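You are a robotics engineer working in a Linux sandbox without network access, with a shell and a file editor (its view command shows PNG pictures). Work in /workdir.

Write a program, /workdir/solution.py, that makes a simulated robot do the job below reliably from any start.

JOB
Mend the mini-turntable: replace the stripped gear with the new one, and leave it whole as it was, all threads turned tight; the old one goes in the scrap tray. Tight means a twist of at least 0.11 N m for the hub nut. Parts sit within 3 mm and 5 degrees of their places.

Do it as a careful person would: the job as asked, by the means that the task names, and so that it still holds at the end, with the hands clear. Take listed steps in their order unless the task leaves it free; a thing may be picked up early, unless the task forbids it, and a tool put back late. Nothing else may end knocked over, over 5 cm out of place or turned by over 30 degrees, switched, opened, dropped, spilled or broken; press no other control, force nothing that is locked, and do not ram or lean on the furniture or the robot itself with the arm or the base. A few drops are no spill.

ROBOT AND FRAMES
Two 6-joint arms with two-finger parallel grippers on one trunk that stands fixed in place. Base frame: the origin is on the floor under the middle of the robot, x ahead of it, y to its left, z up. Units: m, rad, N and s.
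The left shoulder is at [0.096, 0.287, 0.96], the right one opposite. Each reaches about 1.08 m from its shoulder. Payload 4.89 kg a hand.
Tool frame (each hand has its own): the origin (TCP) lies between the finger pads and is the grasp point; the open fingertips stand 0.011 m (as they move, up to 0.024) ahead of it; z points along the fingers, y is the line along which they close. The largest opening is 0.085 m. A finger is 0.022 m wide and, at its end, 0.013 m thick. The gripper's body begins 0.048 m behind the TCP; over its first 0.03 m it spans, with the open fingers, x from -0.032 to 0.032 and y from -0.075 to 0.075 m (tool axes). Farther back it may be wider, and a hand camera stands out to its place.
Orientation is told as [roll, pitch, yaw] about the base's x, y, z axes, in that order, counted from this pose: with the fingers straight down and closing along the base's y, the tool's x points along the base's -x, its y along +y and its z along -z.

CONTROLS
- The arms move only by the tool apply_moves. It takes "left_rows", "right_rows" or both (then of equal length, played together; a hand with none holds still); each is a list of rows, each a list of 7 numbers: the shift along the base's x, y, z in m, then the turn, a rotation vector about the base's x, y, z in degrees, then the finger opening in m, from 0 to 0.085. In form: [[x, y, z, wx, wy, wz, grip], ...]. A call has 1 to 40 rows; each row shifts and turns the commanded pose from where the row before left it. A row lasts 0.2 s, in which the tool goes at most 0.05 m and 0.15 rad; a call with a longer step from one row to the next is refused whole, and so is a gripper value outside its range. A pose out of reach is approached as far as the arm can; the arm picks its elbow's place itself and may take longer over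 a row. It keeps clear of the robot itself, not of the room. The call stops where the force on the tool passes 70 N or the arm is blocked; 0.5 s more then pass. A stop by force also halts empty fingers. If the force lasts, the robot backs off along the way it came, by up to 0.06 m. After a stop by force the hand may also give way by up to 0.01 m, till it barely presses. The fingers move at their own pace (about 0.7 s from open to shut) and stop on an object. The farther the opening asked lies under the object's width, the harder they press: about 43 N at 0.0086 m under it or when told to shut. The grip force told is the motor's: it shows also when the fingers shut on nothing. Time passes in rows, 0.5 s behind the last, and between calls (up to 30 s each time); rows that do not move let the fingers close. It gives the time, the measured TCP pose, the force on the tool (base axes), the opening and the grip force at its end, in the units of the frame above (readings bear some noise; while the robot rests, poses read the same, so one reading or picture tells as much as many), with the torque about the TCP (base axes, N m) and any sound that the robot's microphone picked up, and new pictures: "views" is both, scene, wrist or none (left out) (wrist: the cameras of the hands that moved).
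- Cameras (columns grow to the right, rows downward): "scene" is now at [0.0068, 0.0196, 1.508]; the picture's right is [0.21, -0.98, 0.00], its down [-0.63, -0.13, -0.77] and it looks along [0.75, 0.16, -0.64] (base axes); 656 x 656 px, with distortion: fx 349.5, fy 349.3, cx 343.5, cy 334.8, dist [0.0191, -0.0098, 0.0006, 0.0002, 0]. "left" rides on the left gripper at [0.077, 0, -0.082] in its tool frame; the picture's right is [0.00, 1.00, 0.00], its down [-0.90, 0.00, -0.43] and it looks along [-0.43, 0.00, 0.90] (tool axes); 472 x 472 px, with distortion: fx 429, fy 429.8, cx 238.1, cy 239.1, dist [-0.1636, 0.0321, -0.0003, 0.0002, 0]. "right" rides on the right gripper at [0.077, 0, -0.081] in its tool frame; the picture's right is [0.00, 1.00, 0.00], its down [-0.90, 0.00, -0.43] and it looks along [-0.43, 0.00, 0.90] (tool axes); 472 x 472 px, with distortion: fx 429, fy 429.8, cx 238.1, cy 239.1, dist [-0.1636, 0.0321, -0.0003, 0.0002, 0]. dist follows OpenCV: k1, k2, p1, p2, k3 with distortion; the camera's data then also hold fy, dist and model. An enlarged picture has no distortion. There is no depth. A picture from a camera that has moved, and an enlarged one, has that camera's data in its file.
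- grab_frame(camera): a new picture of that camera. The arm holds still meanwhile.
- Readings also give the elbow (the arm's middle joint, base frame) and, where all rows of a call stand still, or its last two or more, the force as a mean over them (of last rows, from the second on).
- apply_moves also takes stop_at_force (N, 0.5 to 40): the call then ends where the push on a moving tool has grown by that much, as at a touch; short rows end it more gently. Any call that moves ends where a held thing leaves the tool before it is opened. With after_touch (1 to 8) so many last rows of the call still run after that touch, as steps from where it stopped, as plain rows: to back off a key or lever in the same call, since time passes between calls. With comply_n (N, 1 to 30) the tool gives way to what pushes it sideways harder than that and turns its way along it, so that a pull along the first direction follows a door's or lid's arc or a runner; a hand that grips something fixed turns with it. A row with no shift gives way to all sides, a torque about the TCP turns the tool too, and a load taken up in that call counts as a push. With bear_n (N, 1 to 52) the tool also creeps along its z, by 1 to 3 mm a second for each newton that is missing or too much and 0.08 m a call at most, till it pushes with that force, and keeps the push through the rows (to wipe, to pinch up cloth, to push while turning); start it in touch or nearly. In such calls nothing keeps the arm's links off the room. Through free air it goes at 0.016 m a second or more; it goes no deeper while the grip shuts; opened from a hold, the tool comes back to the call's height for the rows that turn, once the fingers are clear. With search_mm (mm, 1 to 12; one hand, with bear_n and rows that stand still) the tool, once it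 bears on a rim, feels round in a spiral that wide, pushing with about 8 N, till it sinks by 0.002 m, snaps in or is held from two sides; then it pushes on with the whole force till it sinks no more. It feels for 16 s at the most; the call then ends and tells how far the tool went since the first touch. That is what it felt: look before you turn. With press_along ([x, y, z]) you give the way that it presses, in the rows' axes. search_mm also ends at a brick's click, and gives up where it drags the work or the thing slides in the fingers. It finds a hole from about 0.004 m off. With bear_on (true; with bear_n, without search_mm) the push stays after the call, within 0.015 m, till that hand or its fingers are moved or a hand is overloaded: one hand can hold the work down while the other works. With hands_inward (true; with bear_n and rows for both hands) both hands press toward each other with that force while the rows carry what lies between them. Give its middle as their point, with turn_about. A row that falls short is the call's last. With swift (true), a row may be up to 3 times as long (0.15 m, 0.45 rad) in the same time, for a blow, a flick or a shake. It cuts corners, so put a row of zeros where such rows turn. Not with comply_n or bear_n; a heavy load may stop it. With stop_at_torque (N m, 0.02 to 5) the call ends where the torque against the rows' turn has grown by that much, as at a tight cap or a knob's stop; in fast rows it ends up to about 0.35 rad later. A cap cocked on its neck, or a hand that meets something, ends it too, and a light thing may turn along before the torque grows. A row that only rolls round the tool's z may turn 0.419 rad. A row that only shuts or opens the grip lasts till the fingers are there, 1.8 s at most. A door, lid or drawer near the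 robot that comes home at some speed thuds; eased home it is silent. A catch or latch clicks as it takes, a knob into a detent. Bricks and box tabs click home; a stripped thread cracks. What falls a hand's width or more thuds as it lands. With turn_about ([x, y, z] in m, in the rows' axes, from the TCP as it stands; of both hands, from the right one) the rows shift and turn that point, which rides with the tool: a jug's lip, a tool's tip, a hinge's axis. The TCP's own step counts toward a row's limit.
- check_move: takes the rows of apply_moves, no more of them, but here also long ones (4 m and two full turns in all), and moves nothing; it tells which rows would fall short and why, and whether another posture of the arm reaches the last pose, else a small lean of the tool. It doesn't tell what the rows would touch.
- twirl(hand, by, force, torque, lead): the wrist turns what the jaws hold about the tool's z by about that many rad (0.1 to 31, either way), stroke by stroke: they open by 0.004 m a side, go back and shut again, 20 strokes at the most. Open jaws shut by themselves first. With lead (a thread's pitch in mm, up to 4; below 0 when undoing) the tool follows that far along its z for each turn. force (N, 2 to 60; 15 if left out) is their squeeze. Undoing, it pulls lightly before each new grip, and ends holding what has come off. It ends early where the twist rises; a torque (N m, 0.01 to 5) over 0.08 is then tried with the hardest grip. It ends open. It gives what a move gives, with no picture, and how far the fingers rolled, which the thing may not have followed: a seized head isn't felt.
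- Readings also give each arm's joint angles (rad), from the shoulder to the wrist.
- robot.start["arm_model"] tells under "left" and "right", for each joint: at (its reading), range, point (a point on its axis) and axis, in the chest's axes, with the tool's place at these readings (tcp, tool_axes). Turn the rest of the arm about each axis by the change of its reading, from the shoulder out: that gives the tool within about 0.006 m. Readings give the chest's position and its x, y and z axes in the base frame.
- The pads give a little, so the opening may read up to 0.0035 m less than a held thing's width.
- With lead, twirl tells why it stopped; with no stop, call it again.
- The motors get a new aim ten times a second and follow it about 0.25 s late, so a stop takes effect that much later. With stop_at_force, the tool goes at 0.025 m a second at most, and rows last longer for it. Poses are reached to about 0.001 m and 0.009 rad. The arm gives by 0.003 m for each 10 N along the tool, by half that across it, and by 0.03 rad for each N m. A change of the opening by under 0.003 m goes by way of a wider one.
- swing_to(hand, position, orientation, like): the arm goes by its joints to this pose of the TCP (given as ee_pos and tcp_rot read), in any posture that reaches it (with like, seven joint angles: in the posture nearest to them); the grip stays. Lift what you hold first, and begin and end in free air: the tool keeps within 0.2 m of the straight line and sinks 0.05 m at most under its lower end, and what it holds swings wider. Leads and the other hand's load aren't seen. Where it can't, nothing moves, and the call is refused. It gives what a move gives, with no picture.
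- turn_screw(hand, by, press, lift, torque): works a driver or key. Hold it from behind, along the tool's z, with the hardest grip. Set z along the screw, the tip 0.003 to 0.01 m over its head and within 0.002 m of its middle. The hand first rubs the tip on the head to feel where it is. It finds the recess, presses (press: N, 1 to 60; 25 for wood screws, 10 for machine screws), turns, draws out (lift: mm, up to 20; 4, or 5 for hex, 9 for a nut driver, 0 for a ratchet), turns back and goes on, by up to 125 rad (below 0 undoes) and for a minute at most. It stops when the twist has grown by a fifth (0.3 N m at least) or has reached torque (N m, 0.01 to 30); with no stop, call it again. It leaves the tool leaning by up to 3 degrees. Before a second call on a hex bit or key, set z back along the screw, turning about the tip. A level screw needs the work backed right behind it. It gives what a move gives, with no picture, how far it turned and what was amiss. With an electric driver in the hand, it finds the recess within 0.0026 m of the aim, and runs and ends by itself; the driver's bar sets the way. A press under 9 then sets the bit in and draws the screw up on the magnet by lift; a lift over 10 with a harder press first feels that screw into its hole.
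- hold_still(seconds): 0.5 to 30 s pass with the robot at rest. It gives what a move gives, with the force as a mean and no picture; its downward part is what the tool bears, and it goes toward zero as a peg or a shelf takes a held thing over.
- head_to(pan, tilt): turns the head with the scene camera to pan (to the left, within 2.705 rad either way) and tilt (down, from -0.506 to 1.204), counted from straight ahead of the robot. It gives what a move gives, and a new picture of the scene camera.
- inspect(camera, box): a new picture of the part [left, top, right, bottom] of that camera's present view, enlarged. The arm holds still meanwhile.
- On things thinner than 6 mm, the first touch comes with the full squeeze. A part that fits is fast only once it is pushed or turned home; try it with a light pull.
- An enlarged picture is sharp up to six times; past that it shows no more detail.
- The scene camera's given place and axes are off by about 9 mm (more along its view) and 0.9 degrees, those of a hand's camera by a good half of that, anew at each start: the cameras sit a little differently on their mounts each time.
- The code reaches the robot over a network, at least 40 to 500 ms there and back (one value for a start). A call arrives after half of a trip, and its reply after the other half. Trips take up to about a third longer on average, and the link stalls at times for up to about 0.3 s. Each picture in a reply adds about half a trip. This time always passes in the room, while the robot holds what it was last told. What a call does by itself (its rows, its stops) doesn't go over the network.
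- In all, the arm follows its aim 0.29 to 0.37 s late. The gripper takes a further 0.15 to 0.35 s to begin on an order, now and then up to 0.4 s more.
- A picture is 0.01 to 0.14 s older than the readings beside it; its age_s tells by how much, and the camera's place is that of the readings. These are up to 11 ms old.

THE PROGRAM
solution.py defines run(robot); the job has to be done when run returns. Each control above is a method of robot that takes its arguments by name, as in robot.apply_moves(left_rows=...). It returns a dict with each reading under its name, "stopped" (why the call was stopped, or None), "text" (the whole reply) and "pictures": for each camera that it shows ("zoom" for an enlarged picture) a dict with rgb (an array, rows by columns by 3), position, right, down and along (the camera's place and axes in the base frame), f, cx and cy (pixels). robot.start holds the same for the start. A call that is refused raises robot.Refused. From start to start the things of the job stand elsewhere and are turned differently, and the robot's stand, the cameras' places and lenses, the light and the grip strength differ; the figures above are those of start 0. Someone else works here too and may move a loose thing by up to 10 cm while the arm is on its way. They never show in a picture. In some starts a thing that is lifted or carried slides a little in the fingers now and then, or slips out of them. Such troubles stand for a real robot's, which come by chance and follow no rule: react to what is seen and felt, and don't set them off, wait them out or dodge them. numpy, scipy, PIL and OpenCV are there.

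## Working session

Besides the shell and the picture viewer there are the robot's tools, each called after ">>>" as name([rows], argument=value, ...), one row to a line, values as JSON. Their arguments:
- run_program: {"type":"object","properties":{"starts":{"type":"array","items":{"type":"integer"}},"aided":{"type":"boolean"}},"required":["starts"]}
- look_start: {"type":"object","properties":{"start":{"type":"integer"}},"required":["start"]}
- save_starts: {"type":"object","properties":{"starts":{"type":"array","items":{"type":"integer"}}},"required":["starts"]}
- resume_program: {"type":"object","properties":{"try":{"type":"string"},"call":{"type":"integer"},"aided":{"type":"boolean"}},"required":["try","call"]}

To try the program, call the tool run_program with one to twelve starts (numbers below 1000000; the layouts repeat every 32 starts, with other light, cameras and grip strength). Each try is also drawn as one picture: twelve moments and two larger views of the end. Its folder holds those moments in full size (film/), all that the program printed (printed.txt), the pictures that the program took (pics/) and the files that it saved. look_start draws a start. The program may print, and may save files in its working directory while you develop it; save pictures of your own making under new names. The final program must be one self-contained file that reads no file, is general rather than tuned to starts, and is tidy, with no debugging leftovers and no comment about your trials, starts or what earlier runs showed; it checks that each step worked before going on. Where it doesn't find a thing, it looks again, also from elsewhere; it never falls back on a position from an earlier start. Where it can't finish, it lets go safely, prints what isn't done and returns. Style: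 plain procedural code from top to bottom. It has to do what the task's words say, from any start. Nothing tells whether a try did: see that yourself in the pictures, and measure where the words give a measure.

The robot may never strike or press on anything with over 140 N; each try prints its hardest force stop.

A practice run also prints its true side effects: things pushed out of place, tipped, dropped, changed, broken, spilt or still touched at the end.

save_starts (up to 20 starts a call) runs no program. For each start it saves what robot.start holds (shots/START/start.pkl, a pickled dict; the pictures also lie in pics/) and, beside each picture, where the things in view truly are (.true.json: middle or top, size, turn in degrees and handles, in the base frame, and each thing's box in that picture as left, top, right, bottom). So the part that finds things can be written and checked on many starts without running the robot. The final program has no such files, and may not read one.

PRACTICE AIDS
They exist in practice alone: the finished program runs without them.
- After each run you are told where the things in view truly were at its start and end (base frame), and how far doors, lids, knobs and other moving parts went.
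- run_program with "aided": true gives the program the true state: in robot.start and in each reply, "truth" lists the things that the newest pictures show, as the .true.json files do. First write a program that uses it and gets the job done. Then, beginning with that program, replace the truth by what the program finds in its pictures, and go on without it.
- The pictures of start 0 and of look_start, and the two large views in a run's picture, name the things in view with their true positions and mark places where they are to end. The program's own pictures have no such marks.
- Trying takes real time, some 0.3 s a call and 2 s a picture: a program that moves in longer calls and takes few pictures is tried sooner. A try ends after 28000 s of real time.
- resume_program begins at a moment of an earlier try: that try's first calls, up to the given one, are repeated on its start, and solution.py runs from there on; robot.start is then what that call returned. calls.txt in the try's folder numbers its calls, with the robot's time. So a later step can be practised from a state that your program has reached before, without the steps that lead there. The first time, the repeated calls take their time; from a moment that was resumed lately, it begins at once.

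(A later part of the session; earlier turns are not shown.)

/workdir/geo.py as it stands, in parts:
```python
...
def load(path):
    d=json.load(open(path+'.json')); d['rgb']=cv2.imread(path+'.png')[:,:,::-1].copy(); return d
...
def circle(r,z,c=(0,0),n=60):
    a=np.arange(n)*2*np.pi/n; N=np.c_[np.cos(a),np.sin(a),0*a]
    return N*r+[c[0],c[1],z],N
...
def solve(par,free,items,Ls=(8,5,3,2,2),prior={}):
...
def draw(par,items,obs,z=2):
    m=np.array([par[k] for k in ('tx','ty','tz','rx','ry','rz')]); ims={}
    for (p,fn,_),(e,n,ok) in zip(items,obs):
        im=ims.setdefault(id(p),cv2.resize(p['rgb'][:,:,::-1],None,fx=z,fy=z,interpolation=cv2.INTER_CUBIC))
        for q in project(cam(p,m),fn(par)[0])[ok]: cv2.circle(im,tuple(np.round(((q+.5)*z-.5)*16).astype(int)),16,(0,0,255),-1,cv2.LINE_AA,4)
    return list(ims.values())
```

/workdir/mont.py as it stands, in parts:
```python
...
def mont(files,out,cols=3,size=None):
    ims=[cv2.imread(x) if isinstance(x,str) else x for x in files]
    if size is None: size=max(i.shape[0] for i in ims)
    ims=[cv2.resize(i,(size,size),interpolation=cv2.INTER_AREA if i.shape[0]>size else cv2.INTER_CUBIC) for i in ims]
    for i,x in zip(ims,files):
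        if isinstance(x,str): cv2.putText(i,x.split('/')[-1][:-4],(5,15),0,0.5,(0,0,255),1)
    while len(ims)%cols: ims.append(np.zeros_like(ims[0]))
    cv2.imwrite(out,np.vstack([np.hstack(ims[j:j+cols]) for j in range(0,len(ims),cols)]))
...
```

View /workdir/v/m.png

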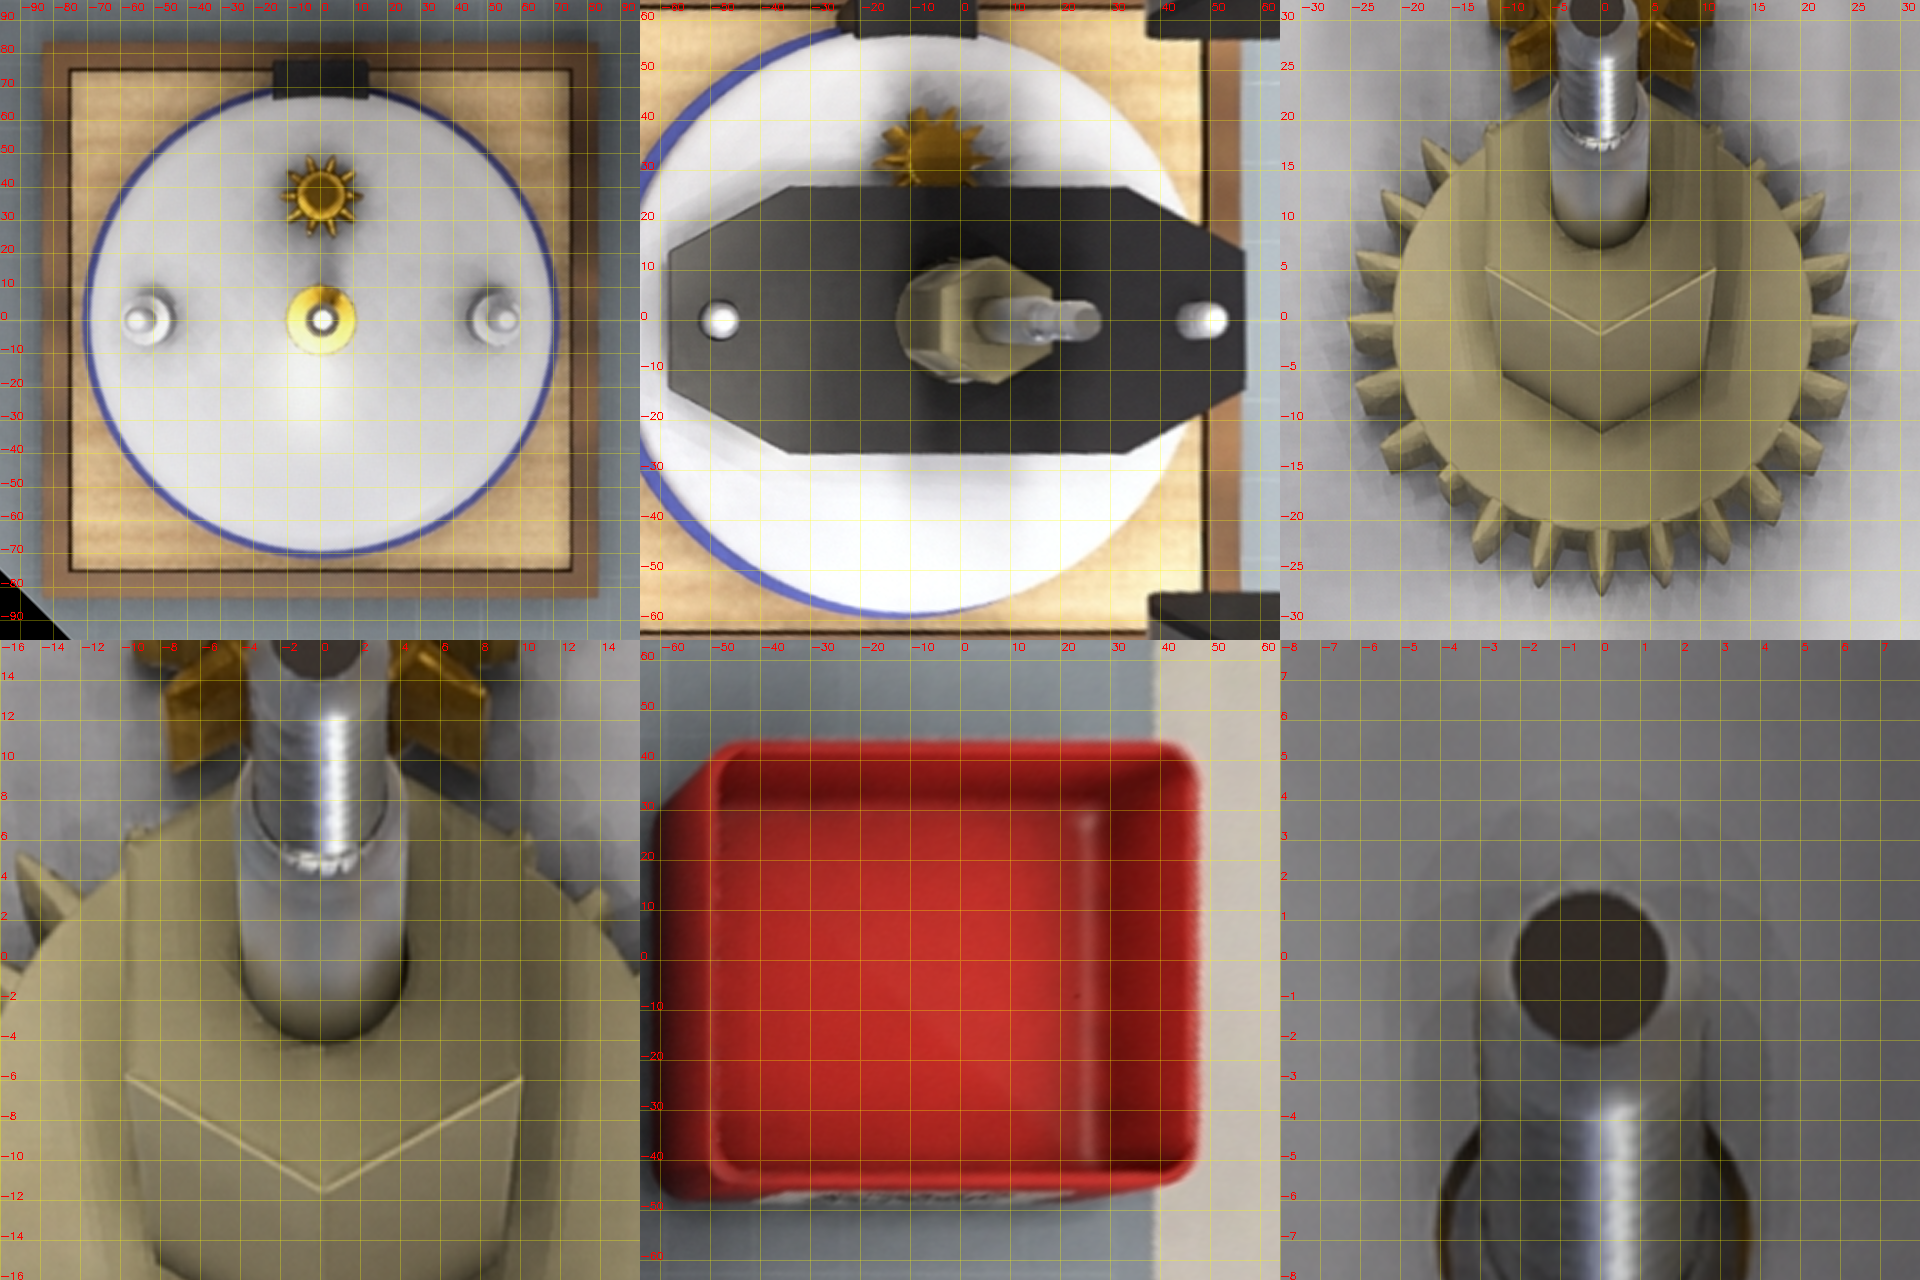

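```bash
cd /workdir; cat > m3.py <<'EOF'
from geo import *; from mont import mont
import warnings; warnings.simplefilter('ignore')
p0=json.load(open('par0.json')); 
L=lambda *n:[load('runs/014_start0/pics/%03d_left'%i) for i in n]
def go(name,par,free,items,Ls=(6,4,3,2,2)):
    q=dict(p0); q.update(par)
    q,r,obs=solve(q,free,items,Ls=Ls)
    print(name,{k:round(float(q[k])*1000,2) for k in free},[(len(x),round(float(np.median(abs(x))),2)) for x in r][:14])
    return q,draw(q,items,obs)
B=L(105,106,107,108,109,110,111,113,114,115)
cc=lambda r,z,n=60,dx=0:(lambda q:circle(q[r],q[z],(q['x']+dx*.7071,q['y']-dx*.7071),n))
q,i1=go('blue outer',dict(r=0.072,z=0.776),['x','y','r','z'],[(p,cc('r','z',100),0) for p in B])
q,i2=go('blue inner',dict(r=0.0695,z=0.779),['x','y','r','z'],[(p,cc('r','z',100),0) for p in B],Ls=(3,2,2,2))
q,i3=go('washer',dict(r=0.009,z=0.791),['x','y','r','z'],[(p,cc('r','z',30),0) for p in B])
q,i3=go('tip',dict(r=0.002,z=0.850),['x','y','r','z'],[(p,cc('r','z',16),0) for p in B],Ls=(2,2,2))
P=L(122,123,126,128,119,121)
q,i4=go('ring',dict(x=0.675,y=0.342,r=0.027,z=0.774,r2=0.0125),['x','y','r','z','r2'],[(p,cc('r','z'),-1) for p in P[:2]]+[(p,cc('r2','z',30),0) for p in P[:2]])
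P=L(126,128)
q,i5=go('platter',dict(x=0.5585,y=0.3875,r=0.075,z=0.771,r2=0.004,z2=0.7875,r3=0.02,z3=0.787),['x','y','r','z','r2','z2','r3','z3'],[(p,cc('r','z',100),-1) for p in P]+[(p,cc('r2','z2',30),0) for p in P]+[(p,cc('r3','z3',40),-1) for p in P])
P=[load('runs/008_start0/pics/069_left'),load('runs/010_start0/pics/131_left')]
mont([i1[1],i1[7],i2[7],i3[6],i4[1],i5[1]],'v/m.png',3,640)
EOF
python3 m3.py
```

```text
blue outer {'x': 794.96, 'y': 264.21, 'r': 71.91, 'z': 775.05} [(98, 0.19), (91, 0.22), (91, 0.45), (94, 0.12), (82, 0.45), (100, 0.26), (89, 0.3), (66, 0.72), (100, 0.42), (89, 0.21)]
blue inner {'x': 794.92, 'y': 264.18, 'r': 66.92, 'z': 784.76} [(100, 0.18), (94, 0.21), (100, 0.25), (94, 0.14), (99, 0.33), (100, 0.31), (94, 0.24), (93, 0.39), (100, 0.22), (93, 0.38)]
washer {'x': 795.0, 'y': 264.19, 'r': 10.02, 'z': 790.16} [(27, 0.17), (29, 0.28), (27, 0.09), (30, 0.61), (27, 0.2), (26, 0.17), (26, 0.28), (28, 0.24), (26, 0.32), (27, 0.19)]
tip {'x': 795.14, 'y': 264.16, 'r': 2.01, 'z': 849.71} [(15, 1.06), (16, 0.38), (11, 0.27), (16, 0.21), (14, 0.6), (16, 0.85), (15, 0.36), (10, 0.15), (16, 0.67), (12, 0.57)]
ring {'x': 674.81, 'y': 341.47, 'r': 26.87, 'z': 773.38, 'r2': 12.12} [(34, 0.12), (34, 0.18), (30, 0.09), (30, 0.08)]
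platter {'x': 558.49, 'y': 386.74, 'r': 75.09, 'z': 769.96, 'r2': 4.22, 'z2': 786.41, 'r3': 19.49, 'z3': 785.53} [(83, 0.04), (79, 0.04), (30, 0.05), (30, 0.12), (22, 0.08), (16, 0.44)]
```

View /workdir/v/m.png

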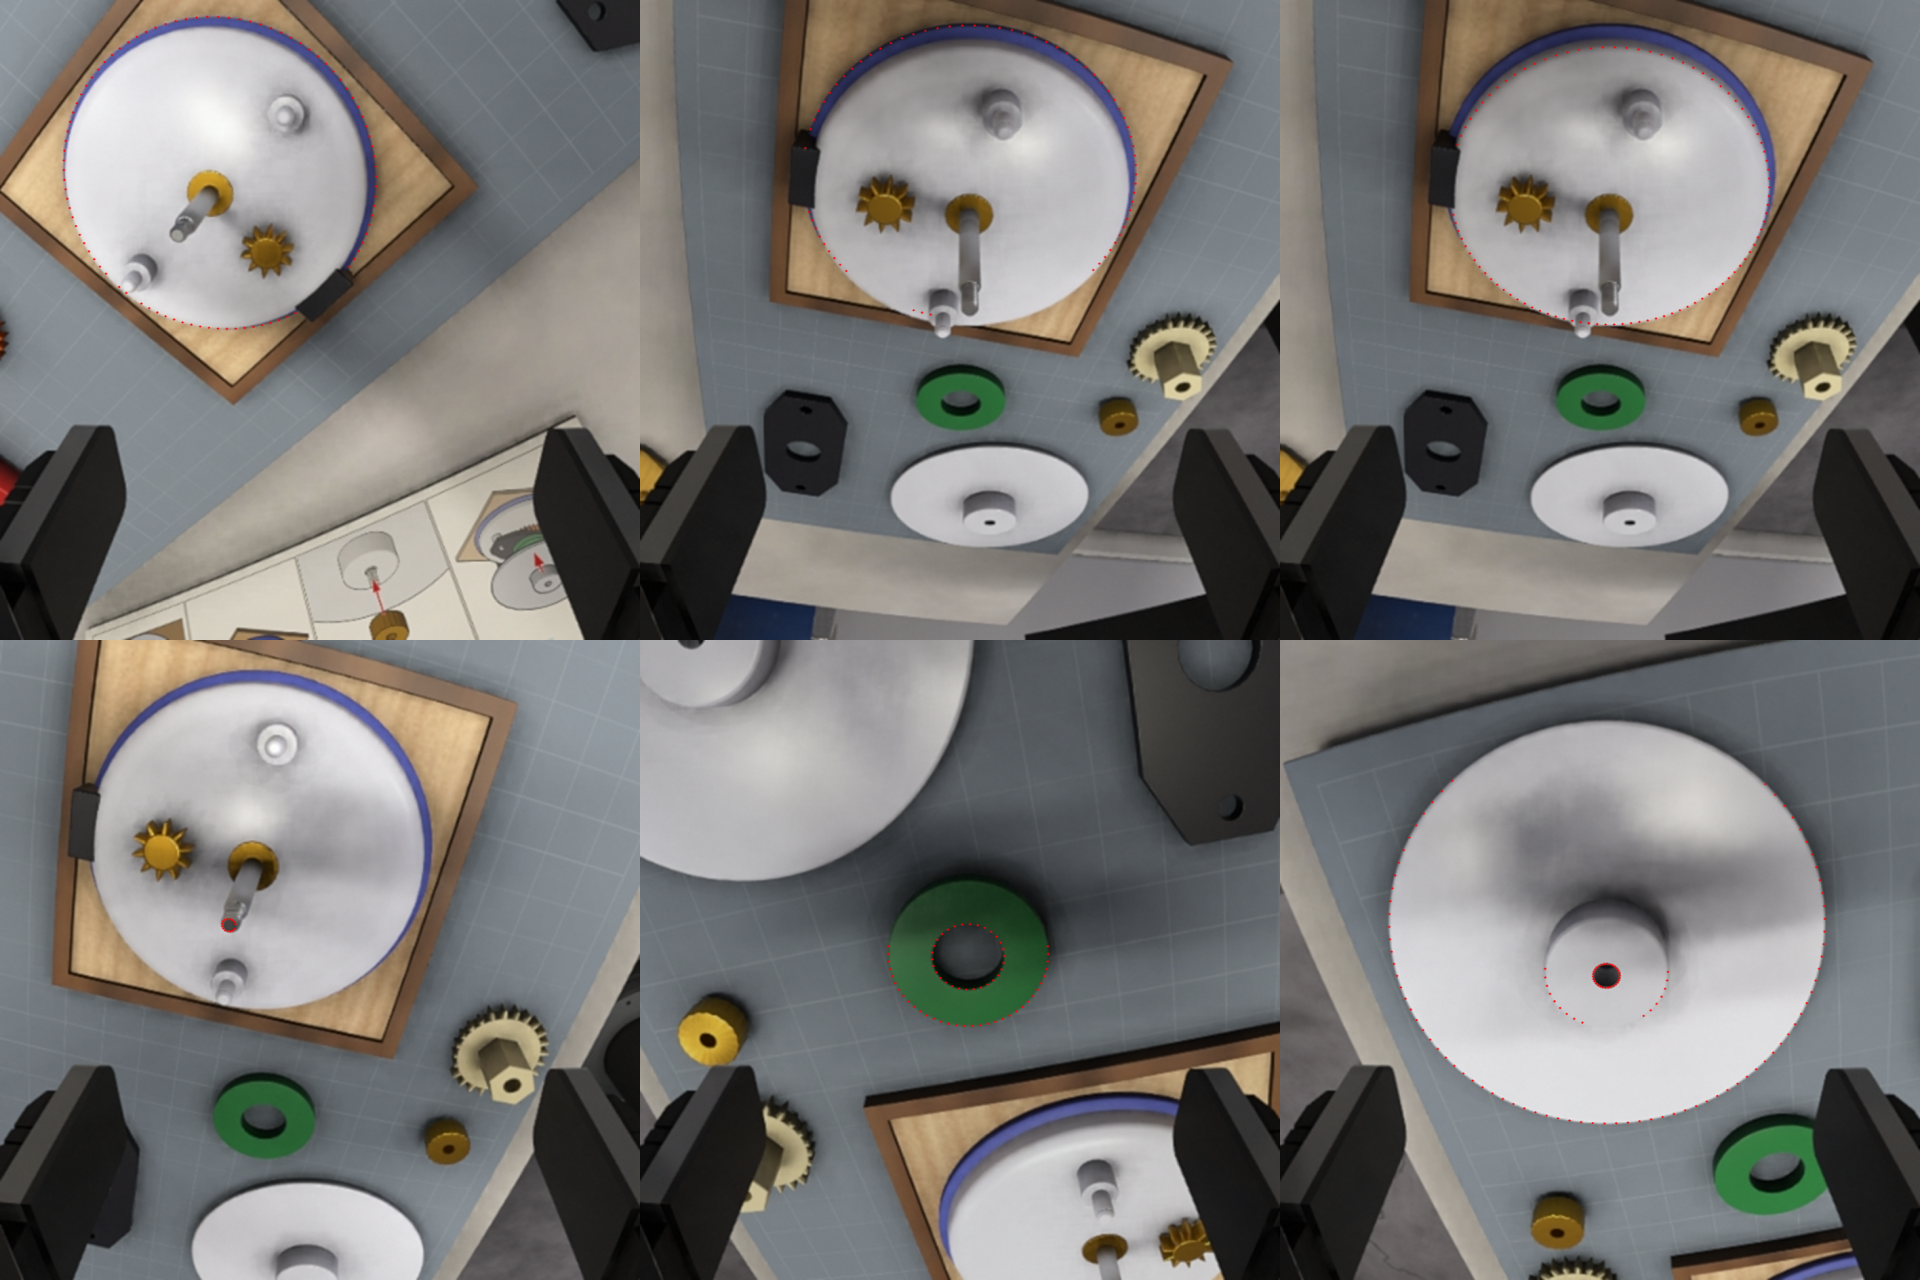

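```bash
cd /workdir && ls && cat lib.py && cat geo.py && cat mont.py
```

```text
__pycache__
geo.py
lib.py
m1.py
m2.py
m3.py
mont.py
par0.json
pics
runs
shots
solution.py
start0
v
import numpy as np, cv2, pickle
from scipy.spatial.transform import Rotation as Rot
R0=np.diag([-1.,1,-1])
class B:
    def __init__(s,robot):
        s.r=robot; s.st=dict(robot.start); s.truth={}; s.note(robot.start)
        s.grip={h:min(0.085,s.st.get(h+'_grip_width',0.085)) for h in ('left','right')}
        s.n=0
    def note(s,rep,tag=None):
        s.st.update(rep)
        for t in rep.get('truth',[]) or []: s.truth[t['name']]=t
        if tag: print('==',tag,'|',s.short(rep))
        return rep
    def short(s,rep):
        keep=[l for l in rep['text'].split('\n') if not any(k in l for k in ('elbow','chest','head pan','joint')) and not l.startswith(s.other)]
        return ' ; '.join(keep).replace('left_','')
    other='right'
    def pose(s,h):
        return np.array(s.st[h+'_ee_pos']), Rot.from_euler('xyz',s.st[h+'_tcp_rot']).as_matrix()@R0
    cmd=None
    def rows(s,h,p,R,g,step=0.04,ang=0.14):
        p0,Ra=s.cmd or s.pose(h)
        d=np.array(p)-p0; w=Rot.from_matrix(R@Ra.T).as_rotvec()
        n=int(max(1,np.ceil(np.linalg.norm(d)/step),np.ceil(np.linalg.norm(w)/ang)))
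        return [[*map(float,d/n),*map(float,np.degrees(w/n)),g]]*n
    def go(s,h,p,R=None,g=None,step=0.04,tag='go',**k):
        if R is None: R=(s.cmd or s.pose(h))[1]
        if g is not None: s.grip[h]=g
        rows=s.rows(h,p,R,s.grip[h],step)
        if 'stop_at_force' not in k: rows=rows+[[0,0,0,0,0,0,s.grip[h]]]*2
        for i in range(0,len(rows),40):
            rep=s.note(s.r.apply_moves(**{h+'_rows':rows[i:i+40]},**k),tag)
        s.cmd=(np.array(p,float),R)
        if rep['stopped']: s.cmd[0][2]=s.pose(h)[0][2]
        return rep
    def rel(s,h,d,**k):
        return s.go(h,(s.cmd or s.pose(h))[0]+np.array(d),**k)
    def fingers(s,h,g,**k):
        s.grip[h]=g
        return s.note(s.r.apply_moves(**{h+'_rows':[[0,0,0,0,0,0,g]]},**k),'fingers')
    def snap(s,h,box=None):
        if box is None: rep=s.r.grab_frame(camera=h)
        else: rep=s.r.inspect(camera=h,box=[int(x) for x in box])
        s.note(rep)
        return rep
    def show(s):
        for t in s.truth.values(): print('   T',t)
def ori(yaw,tilt=0):
    "fingers lean by tilt toward heading yaw (camera behind)"
    return Rot.from_euler('z',yaw).as_matrix()@Rot.from_euler('y',-tilt).as_matrix()@R0
import numpy as np, cv2, json
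from scipy.spatial.transform import Rotation as Rot
from scipy.optimize import least_squares
def load(path):
    d=json.load(open(path+'.json')); d['rgb']=cv2.imread(path+'.png')[:,:,::-1].copy(); return d
def cam(p,m=np.zeros(6)):
    R=np.array([p['right'],p['down'],p['along']]).T
    u,_,vt=np.linalg.svd(R); R=u@vt
    return dict(R=R@Rot.from_rotvec(m[3:]).as_matrix(),p=np.array(p['position'])+R@m[:3],f=p['f'],fy=p.get('fy',p['f']),cx=p['cx'],cy=p['cy'],dist=np.array(p.get('dist',[0]*5),float))
def project(c,P):
    q=(P-c['p'])@c['R']; x=q[...,0]/q[...,2]; y=q[...,1]/q[...,2]
    k1,k2,p1,p2,k3=c['dist']; r=x*x+y*y; g=1+r*(k1+r*(k2+r*k3))
    return np.stack([c['f']*(x*g+2*p1*x*y+p2*(r+2*x*x))+c['cx'],c['fy']*(y*g+p1*(r+2*y*y)+2*p2*x*y)+c['cy']],-1)
def circle(r,z,c=(0,0),n=60):
    a=np.arange(n)*2*np.pi/n; N=np.c_[np.cos(a),np.sin(a),0*a]
    return N*r+[c[0],c[1],z],N
def poly(V,z,step=0.003):
    P=[];N=[];V=np.array(V,float)
    for a,b in zip(V,np.roll(V,-1,0)):
        L=np.linalg.norm(b-a); n=max(1,int(L/step)); t=(np.arange(n)+1)/(n+1)
        for s in t: P.append([*(a+(b-a)*s),z]); N.append([(b-a)[1]/L,-(b-a)[0]/L,0])
    return np.array(P),np.array(N)
def rectify(p,m,c0,z,half,res=0.0002,yaw=0):
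    g=np.arange(-half,half,res); X,Y=np.meshgrid(g,-g)
    P=np.stack([X,Y,0*X],-1)@Rot.from_euler('z',yaw).as_matrix().T+[c0[0],c0[1],z]
    uv=project(cam(p,m),P).astype(np.float32)
    return cv2.remap(p['rgb'],uv[...,0],uv[...,1],cv2.INTER_CUBIC)
def edges(p,c,P,N,L):
    img=p.setdefault('_f',cv2.GaussianBlur(p['rgb'].astype(np.float32),(0,0),0.7))
    T=np.cross([0,0,1],N); uv=project(c,P); t=project(c,P+1e-4*T)-uv; t/=np.linalg.norm(t,axis=1)[:,None]
    n=np.c_[t[:,1],-t[:,0]]; s=np.arange(-L-1,L+1.01,0.5)
    prof=0
    for k in (-1,0,1):
        q=(uv[:,None]+s[None,:,None]*n[:,None]+k*t[:,None]).astype(np.float32)
        prof=prof+cv2.remap(img,q[...,0],q[...,1],cv2.INTER_LINEAR,borderMode=cv2.BORDER_REPLICATE)/3
    g=np.linalg.norm(prof[:,2:]-prof[:,:-2],axis=2); s=s[1:-1]
    pk=(g[:,1:-1]>=g[:,2:])&(g[:,1:-1]>=g[:,:-2])
    w=g[:,1:-1]*pk*np.exp(-0.5*(s[1:-1]/(0.7*L))**2); i=w.argmax(1)+1; r=np.arange(len(P))
    a,b,d=g[r,i-1],g[r,i],g[r,i+1]; off=s[i]+0.5*np.clip(0.5*(a-d)/(a-2*b+d-1e-6),-1,1)
    ok=(w.max(1)>0)&(b>4)&(uv.min(1)>3)&(uv.max(1)<img.shape[0]-4)
    return uv+off[:,None]*n,n,ok
def solve(par,free,items,Ls=(8,5,3,2,2),prior={}):
    "items: list of (picture, fn(par)->(P,N), facing)"
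    def mount(q): return np.array([q[k] for k in ('tx','ty','tz','rx','ry','rz')])
    for L in Ls:
        obs=[]
        for p,fn,facing in items:
            c=cam(p,mount(par)); P,N=fn(par); e,n,ok=edges(p,c,P,N,L)
            d=c['p']-P; f=(d*N).sum(1)/np.linalg.norm(d,axis=1)
            if facing: ok&=f*facing>0.05
            obs.append((e,n,ok))
        def res(x,split=False):
            q=dict(par); q.update(zip(free,x)); out=[]
            for (p,fn,_),(e,n,ok) in zip(items,obs):
                out.append(((project(cam(p,mount(q)),fn(q)[0])-e)*n).sum(1)[ok])
            if split: return out
            return np.concatenate(out+[[(q[k]-v)/s for k,(v,s) in prior.items()]])
        r=least_squares(res,[par[k] for k in free],loss='cauchy',f_scale=max(0.3,L/6),x_scale=1e-3,max_nfev=15)
        par=dict(par); par.update(zip(free,r.x))
    return par,res(r.x,True),obs
def draw(par,items,obs,z=2):
    m=np.array([par[k] for k in ('tx','ty','tz','rx','ry','rz')]); ims={}
    for (p,fn,_),(e,n,ok) in zip(items,obs):
        im=ims.setdefault(id(p),cv2.resize(p['rgb'][:,:,::-1],None,fx=z,fy=z,interpolation=cv2.INTER_CUBIC))
        for q in project(cam(p,m),fn(par)[0])[ok]: cv2.circle(im,tuple(np.round(((q+.5)*z-.5)*16).astype(int)),16,(0,0,255),-1,cv2.LINE_AA,4)
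    return list(ims.values())
import cv2,sys,numpy as np
def mont(files,out,cols=3,size=None):
    ims=[cv2.imread(x) if isinstance(x,str) else x for x in files]
    if size is None: size=max(i.shape[0] for i in ims)
    ims=[cv2.resize(i,(size,size),interpolation=cv2.INTER_AREA if i.shape[0]>size else cv2.INTER_CUBIC) for i in ims]
    for i,x in zip(ims,files):
        if isinstance(x,str): cv2.putText(i,x.split('/')[-1][:-4],(5,15),0,0.5,(0,0,255),1)
    while len(ims)%cols: ims.append(np.zeros_like(ims[0]))
    cv2.imwrite(out,np.vstack([np.hstack(ims[j:j+cols]) for j in range(0,len(ims),cols)]))
if __name__=='__main__':
    mont(sys.argv[4:],sys.argv[1],int(sys.argv[2]),int(sys.argv[3]))
```

```bash
cd /workdir && cat solution.py && cat m1.py m2.py m3.py && ls runs runs/014_start0 shots/0 shots/0/pics && cat shots/0/pics/000_scene.true.json
```

```text
import sys; sys.path.insert(0,'/workdir')
from lib import *
def run(robot):
    b=B(robot); h='left'
    b.note(robot.hold_still(seconds=0.5),'hold')
    b.grip[h]=0.085
    c=np.array([0.7955,0.2652,0.82])
    def view(t,yaw,tilt,d,side=0,up=0):
        R=ori(yaw,tilt); along=R@np.array([-0.43,0,0.903]); down=R@np.array([-0.903,0,-0.43])
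        camp=np.array(t)-d*along+side*R[:,1]+up*down
        b.go(h,camp-R@np.array([0.077,0,-0.082]),R,tag='v',views='wrist')
    view(c,0,0,0.24,0,0.02)
    view(c,0,0,0.22,0.05,0.04)
    view(c,0,0,0.22,-0.05,0.0)
    view(c,0,-0.35,0.22,0,0.02)
    view(c,0,0.25,0.24,0,0.03)
    view(c,1.3,0,0.2,0,0.02)
    view(c,2.6,0,0.2,0.03,0.02)
    view(c,2.6,0.3,0.22,0.0,0.02)
    view(c,0.6,0,0.2,0,0.02)
    view(c,-1.3,0,0.2,-0.03,0.02)
    view([0.873,0.115,0.78],-0.3,0,0.22,0,0.02)
    view([0.99,0.07,0.77],-0.3,0.25,0.32,0,0.02)
    view([0.873,0.115,0.78],0.4,0,0.2,0,0.0)
    if 'clock' in robot.start and robot.start['clock']>100:
        for t in ([0.65,0.218,0.78],[0.675,0.342,0.77],[0.683,0.464,0.77],[0.559,0.388,0.77]):
            view(t,0.4,0,0.22,0,0.02); view(t,-1.0,0,0.2,0,0.0)
        b.go(h,[0.5,0.55,1.1],ori(0))
        b.note(robot.grab_frame(camera='scene'))
        b.note(robot.inspect(camera='scene',box=[190,240,440,490]))
    b.show()
from geo import *; from mont import mont
import glob
V=[load(f[:-4]) for f in sorted(glob.glob('runs/013_start0/pics/*_left.png'))[1:11]]
par=dict(tx=0,ty=0,tz=0,rx=0,ry=0,rz=0,x=0.7955,y=0.2652,rp=0.075,zp=0.8195,rn=0.012,rb=0.0033,zn=0.8505,hf=0.087,zf=0.773,yaw=-np.pi/4,zp2=0.817,rp2=0.075,rh=0.02,zh=0.8365,fx=0.7955,fy=0.2652)
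def sq(q,h,z):
    P,N=poly([(1,1),(-1,1),(-1,-1),(1,-1)],0,0.1); R=Rot.from_euler('z',q['yaw']).as_matrix()
    P=P*h; return P@R.T+[q['fx'],q['fy'],z],N@R.T
items=[]
for i,p in enumerate(V):
    items.append((p,lambda q:circle(q['rp'],q['zp'],(q['x'],q['y']),100),-1))
    items.append((p,lambda q:circle(q['rn'],q['zn'],(q['x'],q['y']),40),-1))
    items.append((p,lambda q:circle(q['rb'],q['zn'],(q['x'],q['y']),20),0))
M=['tx','ty','tz','rx','ry','rz']
pr={'tx':(0,.01),'ty':(0,.01),'tz':(0,.01),'rx':(0,.02),'ry':(0,.02),'rz':(0,.02)}
par,r,obs=solve(par,M,items,Ls=(25,15,8,5,3),prior=pr)
par,r,obs=solve(par,M+['x','y','zp','zn','rn','rb','rp'],items,Ls=(5,3,2,2))
print({k:round(float(v)*1000,2) for k,v in par.items()}); print([(len(x),round(float(np.median(abs(x))),2)) for x in r])
for p in V:
    items.append((p,lambda q:circle(q['rp2'],q['zp2'],(q['x'],q['y']),100),1))
    items.append((p,lambda q:sq(q,q['hf'],q['zf']),0))
par,r,obs=solve(par,['rp2','zp2','hf','zf','yaw'],items[30:],Ls=(8,5,3,2,2))
par,r,obs=solve(par,M+['x','y','zp','zn','rn','rb','rp','rp2','zp2','hf','zf','yaw','fx','fy'],items,Ls=(2,2))
print({k:round(float(v)*1000,2) for k,v in par.items()}); print([(len(x),round(float(np.median(abs(x))),2)) for x in r])
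json.dump(par,open('par0.json','w'))
mont(draw(par,items,obs)[2:8],'v/m.png',3,640)
from geo import *; from mont import mont
par=json.load(open('par0.json')); m=np.array([par[k] for k in ('tx','ty','tz','rx','ry','rz')])
c=(par['x'],par['y']); dz=0.001
def grid(im,half,res,step=0.01):
    im=im[:,:,::-1].copy()
    for g in np.arange(-np.floor(half/step)*step,half,step):
        k=int(round((g+half)/res))
        ov=im.copy(); cv2.line(ov,(k,0),(k,len(im)),(0,255,255),1); cv2.line(ov,(0,len(im)-k),(len(im),len(im)-k),(0,255,255),1)
        im=cv2.addWeighted(im,0.7,ov,0.3,0)
        cv2.putText(im,'%d'%round(g*1000),(k+1,10),0,0.35,(0,0,255),1); cv2.putText(im,'%d'%round(g*1000),(0,len(im)-k-1),0,0.35,(0,0,255),1)
    return im
def rv(f,c,z,half,yaw=-np.pi/4,step=0.01):
    res=2*half/640
    return grid(rectify(load(f),m,c,z+dz,half,res,yaw)[:640,:640],half,res,step)
ims=[rv('runs/014_start0/pics/108_left',c,0.775,0.096),
rv('runs/008_start0/pics/062_left',c,0.807,0.064),
rv('runs/008_start0/pics/082_zoom',c,0.798,0.032,step=0.005),
rv('runs/008_start0/pics/082_zoom',c,0.822,0.016,step=0.002),
rv('runs/014_start0/pics/116_left',(0.9895,0.0695),0.787,0.064),
rv('runs/007_start0/pics/026_zoom',c,0.849,0.008,step=0.001)]
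mont(ims,'v/m.png',3,640)
from geo import *; from mont import mont
import warnings; warnings.simplefilter('ignore')
p0=json.load(open('par0.json')); 
L=lambda *n:[load('runs/014_start0/pics/%03d_left'%i) for i in n]
def go(name,par,free,items,Ls=(6,4,3,2,2)):
    q=dict(p0); q.update(par)
    q,r,obs=solve(q,free,items,Ls=Ls)
    print(name,{k:round(float(q[k])*1000,2) for k in free},[(len(x),round(float(np.median(abs(x))),2)) for x in r][:14])
    return q,draw(q,items,obs)
B=L(105,106,107,108,109,110,111,113,114,115)
cc=lambda r,z,n=60,dx=0:(lambda q:circle(q[r],q[z],(q['x']+dx*.7071,q['y']-dx*.7071),n))
q,i1=go('blue outer',dict(r=0.072,z=0.776),['x','y','r','z'],[(p,cc('r','z',100),0) for p in B])
q,i2=go('blue inner',dict(r=0.0695,z=0.779),['x','y','r','z'],[(p,cc('r','z',100),0) for p in B],Ls=(3,2,2,2))
q,i3=go('washer',dict(r=0.009,z=0.791),['x','y','r','z'],[(p,cc('r','z',30),0) for p in B])
q,i3=go('tip',dict(r=0.002,z=0.850),['x','y','r','z'],[(p,cc('r','z',16),0) for p in B],Ls=(2,2,2))
P=L(122,123,126,128,119,121)
q,i4=go('ring',dict(x=0.675,y=0.342,r=0.027,z=0.774,r2=0.0125),['x','y','r','z','r2'],[(p,cc('r','z'),-1) for p in P[:2]]+[(p,cc('r2','z',30),0) for p in P[:2]])
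P=L(126,128)
q,i5=go('platter',dict(x=0.5585,y=0.3875,r=0.075,z=0.771,r2=0.004,z2=0.7875,r3=0.02,z3=0.787),['x','y','r','z','r2','z2','r3','z3'],[(p,cc('r','z',100),-1) for p in P]+[(p,cc('r2','z2',30),0) for p in P]+[(p,cc('r3','z3',40),-1) for p in P])
P=[load('runs/008_start0/pics/069_left'),load('runs/010_start0/pics/131_left')]
mont([i1[1],i1[7],i2[7],i3[6],i4[1],i5[1]],'v/m.png',3,640)
runs:
002_start1
004_start0
005_start0
006_start0
007_start0
008_start0
009_start0
010_start0
011_start0
012_start0
013_start0
014_start0

runs/014_start0:
calls.txt
film
film.png
pics
printed.txt
solution.py

shots/0:
pics
start.pkl

shots/0/pics:
000_left.json
000_left.png
000_left.true.json
000_right.json
000_right.png
000_right.true.json
000_scene.json
000_scene.png
000_scene.true.json
{"time_s": 0.0, "things": [{"name": "gear", "centre": [0.873, 0.115, 0.781], "size": [0.051, 0.051, 0.032], "yaw": 114.0, "tilt": 0, "foot_top_z": [0.765, 0.797], "box": [361, 323, 377, 337]}, {"name": "mini-turntable platter", "centre": [0.796, 0.265, 0.826], "size": [0.15, 0.15, 0.022], "yaw": -45.0, "tilt": 0, "foot_top_z": [0.815, 0.836], "box": [294, 314, 342, 346]}, {"name": "hub nut", "centre": [0.796, 0.265, 0.844], "size": [0.024, 0.024, 0.014], "yaw": -45.0, "tilt": 0, "foot_top_z": [0.837, 0.851], "box": [314, 319, 321, 325]}, {"name": "scrap tray", "top": [0.99, 0.07, 0.769], "size": [0.094, 0.084], "yaw": -45.0}, {"name": "mini-turntable base", "centre": [0.796, 0.265, 0.807], "size": [0.152, 0.152, 0.084], "yaw": -45.0, "tilt": 0, "foot_top_z": [0.765, 0.849], "box": [287, 333, 351, 364]}, {"name": "repair board", "centre": [0.781, 0.251, 0.756], "size": [0.68, 0.3, 0.033], "yaw": -45.0, "tilt": 0, "foot_top_z": [0.74, 0.773], "box": [199, 291, 434, 436]}, {"name": "yellow painting t-shirt",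 "centre": [0.664, 0.759, 0.784], "corners": [[0.656, 0.858, 0.802], [0.55, 0.746, 0.743], [0.723, 0.61, 0.747], [0.796, 0.748, 0.742]], "top_z": 0.884, "box": [111, 310, 209, 380]}]}
```

```bash
cd /workdir && python3 mont.py v/a.png 3 640 shots/0/pics/000_scene.png shots/4/pics/000_scene.png shots/19/pics/000_scene.png runs/014_start0/pics/130_scene.png runs/014_start0/pics/131_zoom.png runs/013_start0/pics/$(ls runs/013_start0/pics | grep left.png | sed -n 2p); ls runs/013_start0/pics runs/014_start0/pics | grep png | tr '\n' ' '
```

```text
000_left.png 000_right.png 000_scene.png 002_left.png 003_left.png 005_left.png 006_left.png 007_left.png 009_left.png 010_left.png 012_left.png 013_left.png 015_left.png 016_left.png 018_left.png 019_left.png 103_zoom.png 105_left.png 106_left.png 107_left.png 108_left.png 109_left.png 110_left.png 111_left.png 113_left.png 114_left.png 115_left.png 116_left.png 117_left.png 118_left.png 119_left.png 121_left.png 122_left.png 123_left.png 124_left.png 125_left.png 126_left.png 128_left.png 130_scene.png 131_zoom.png 
```

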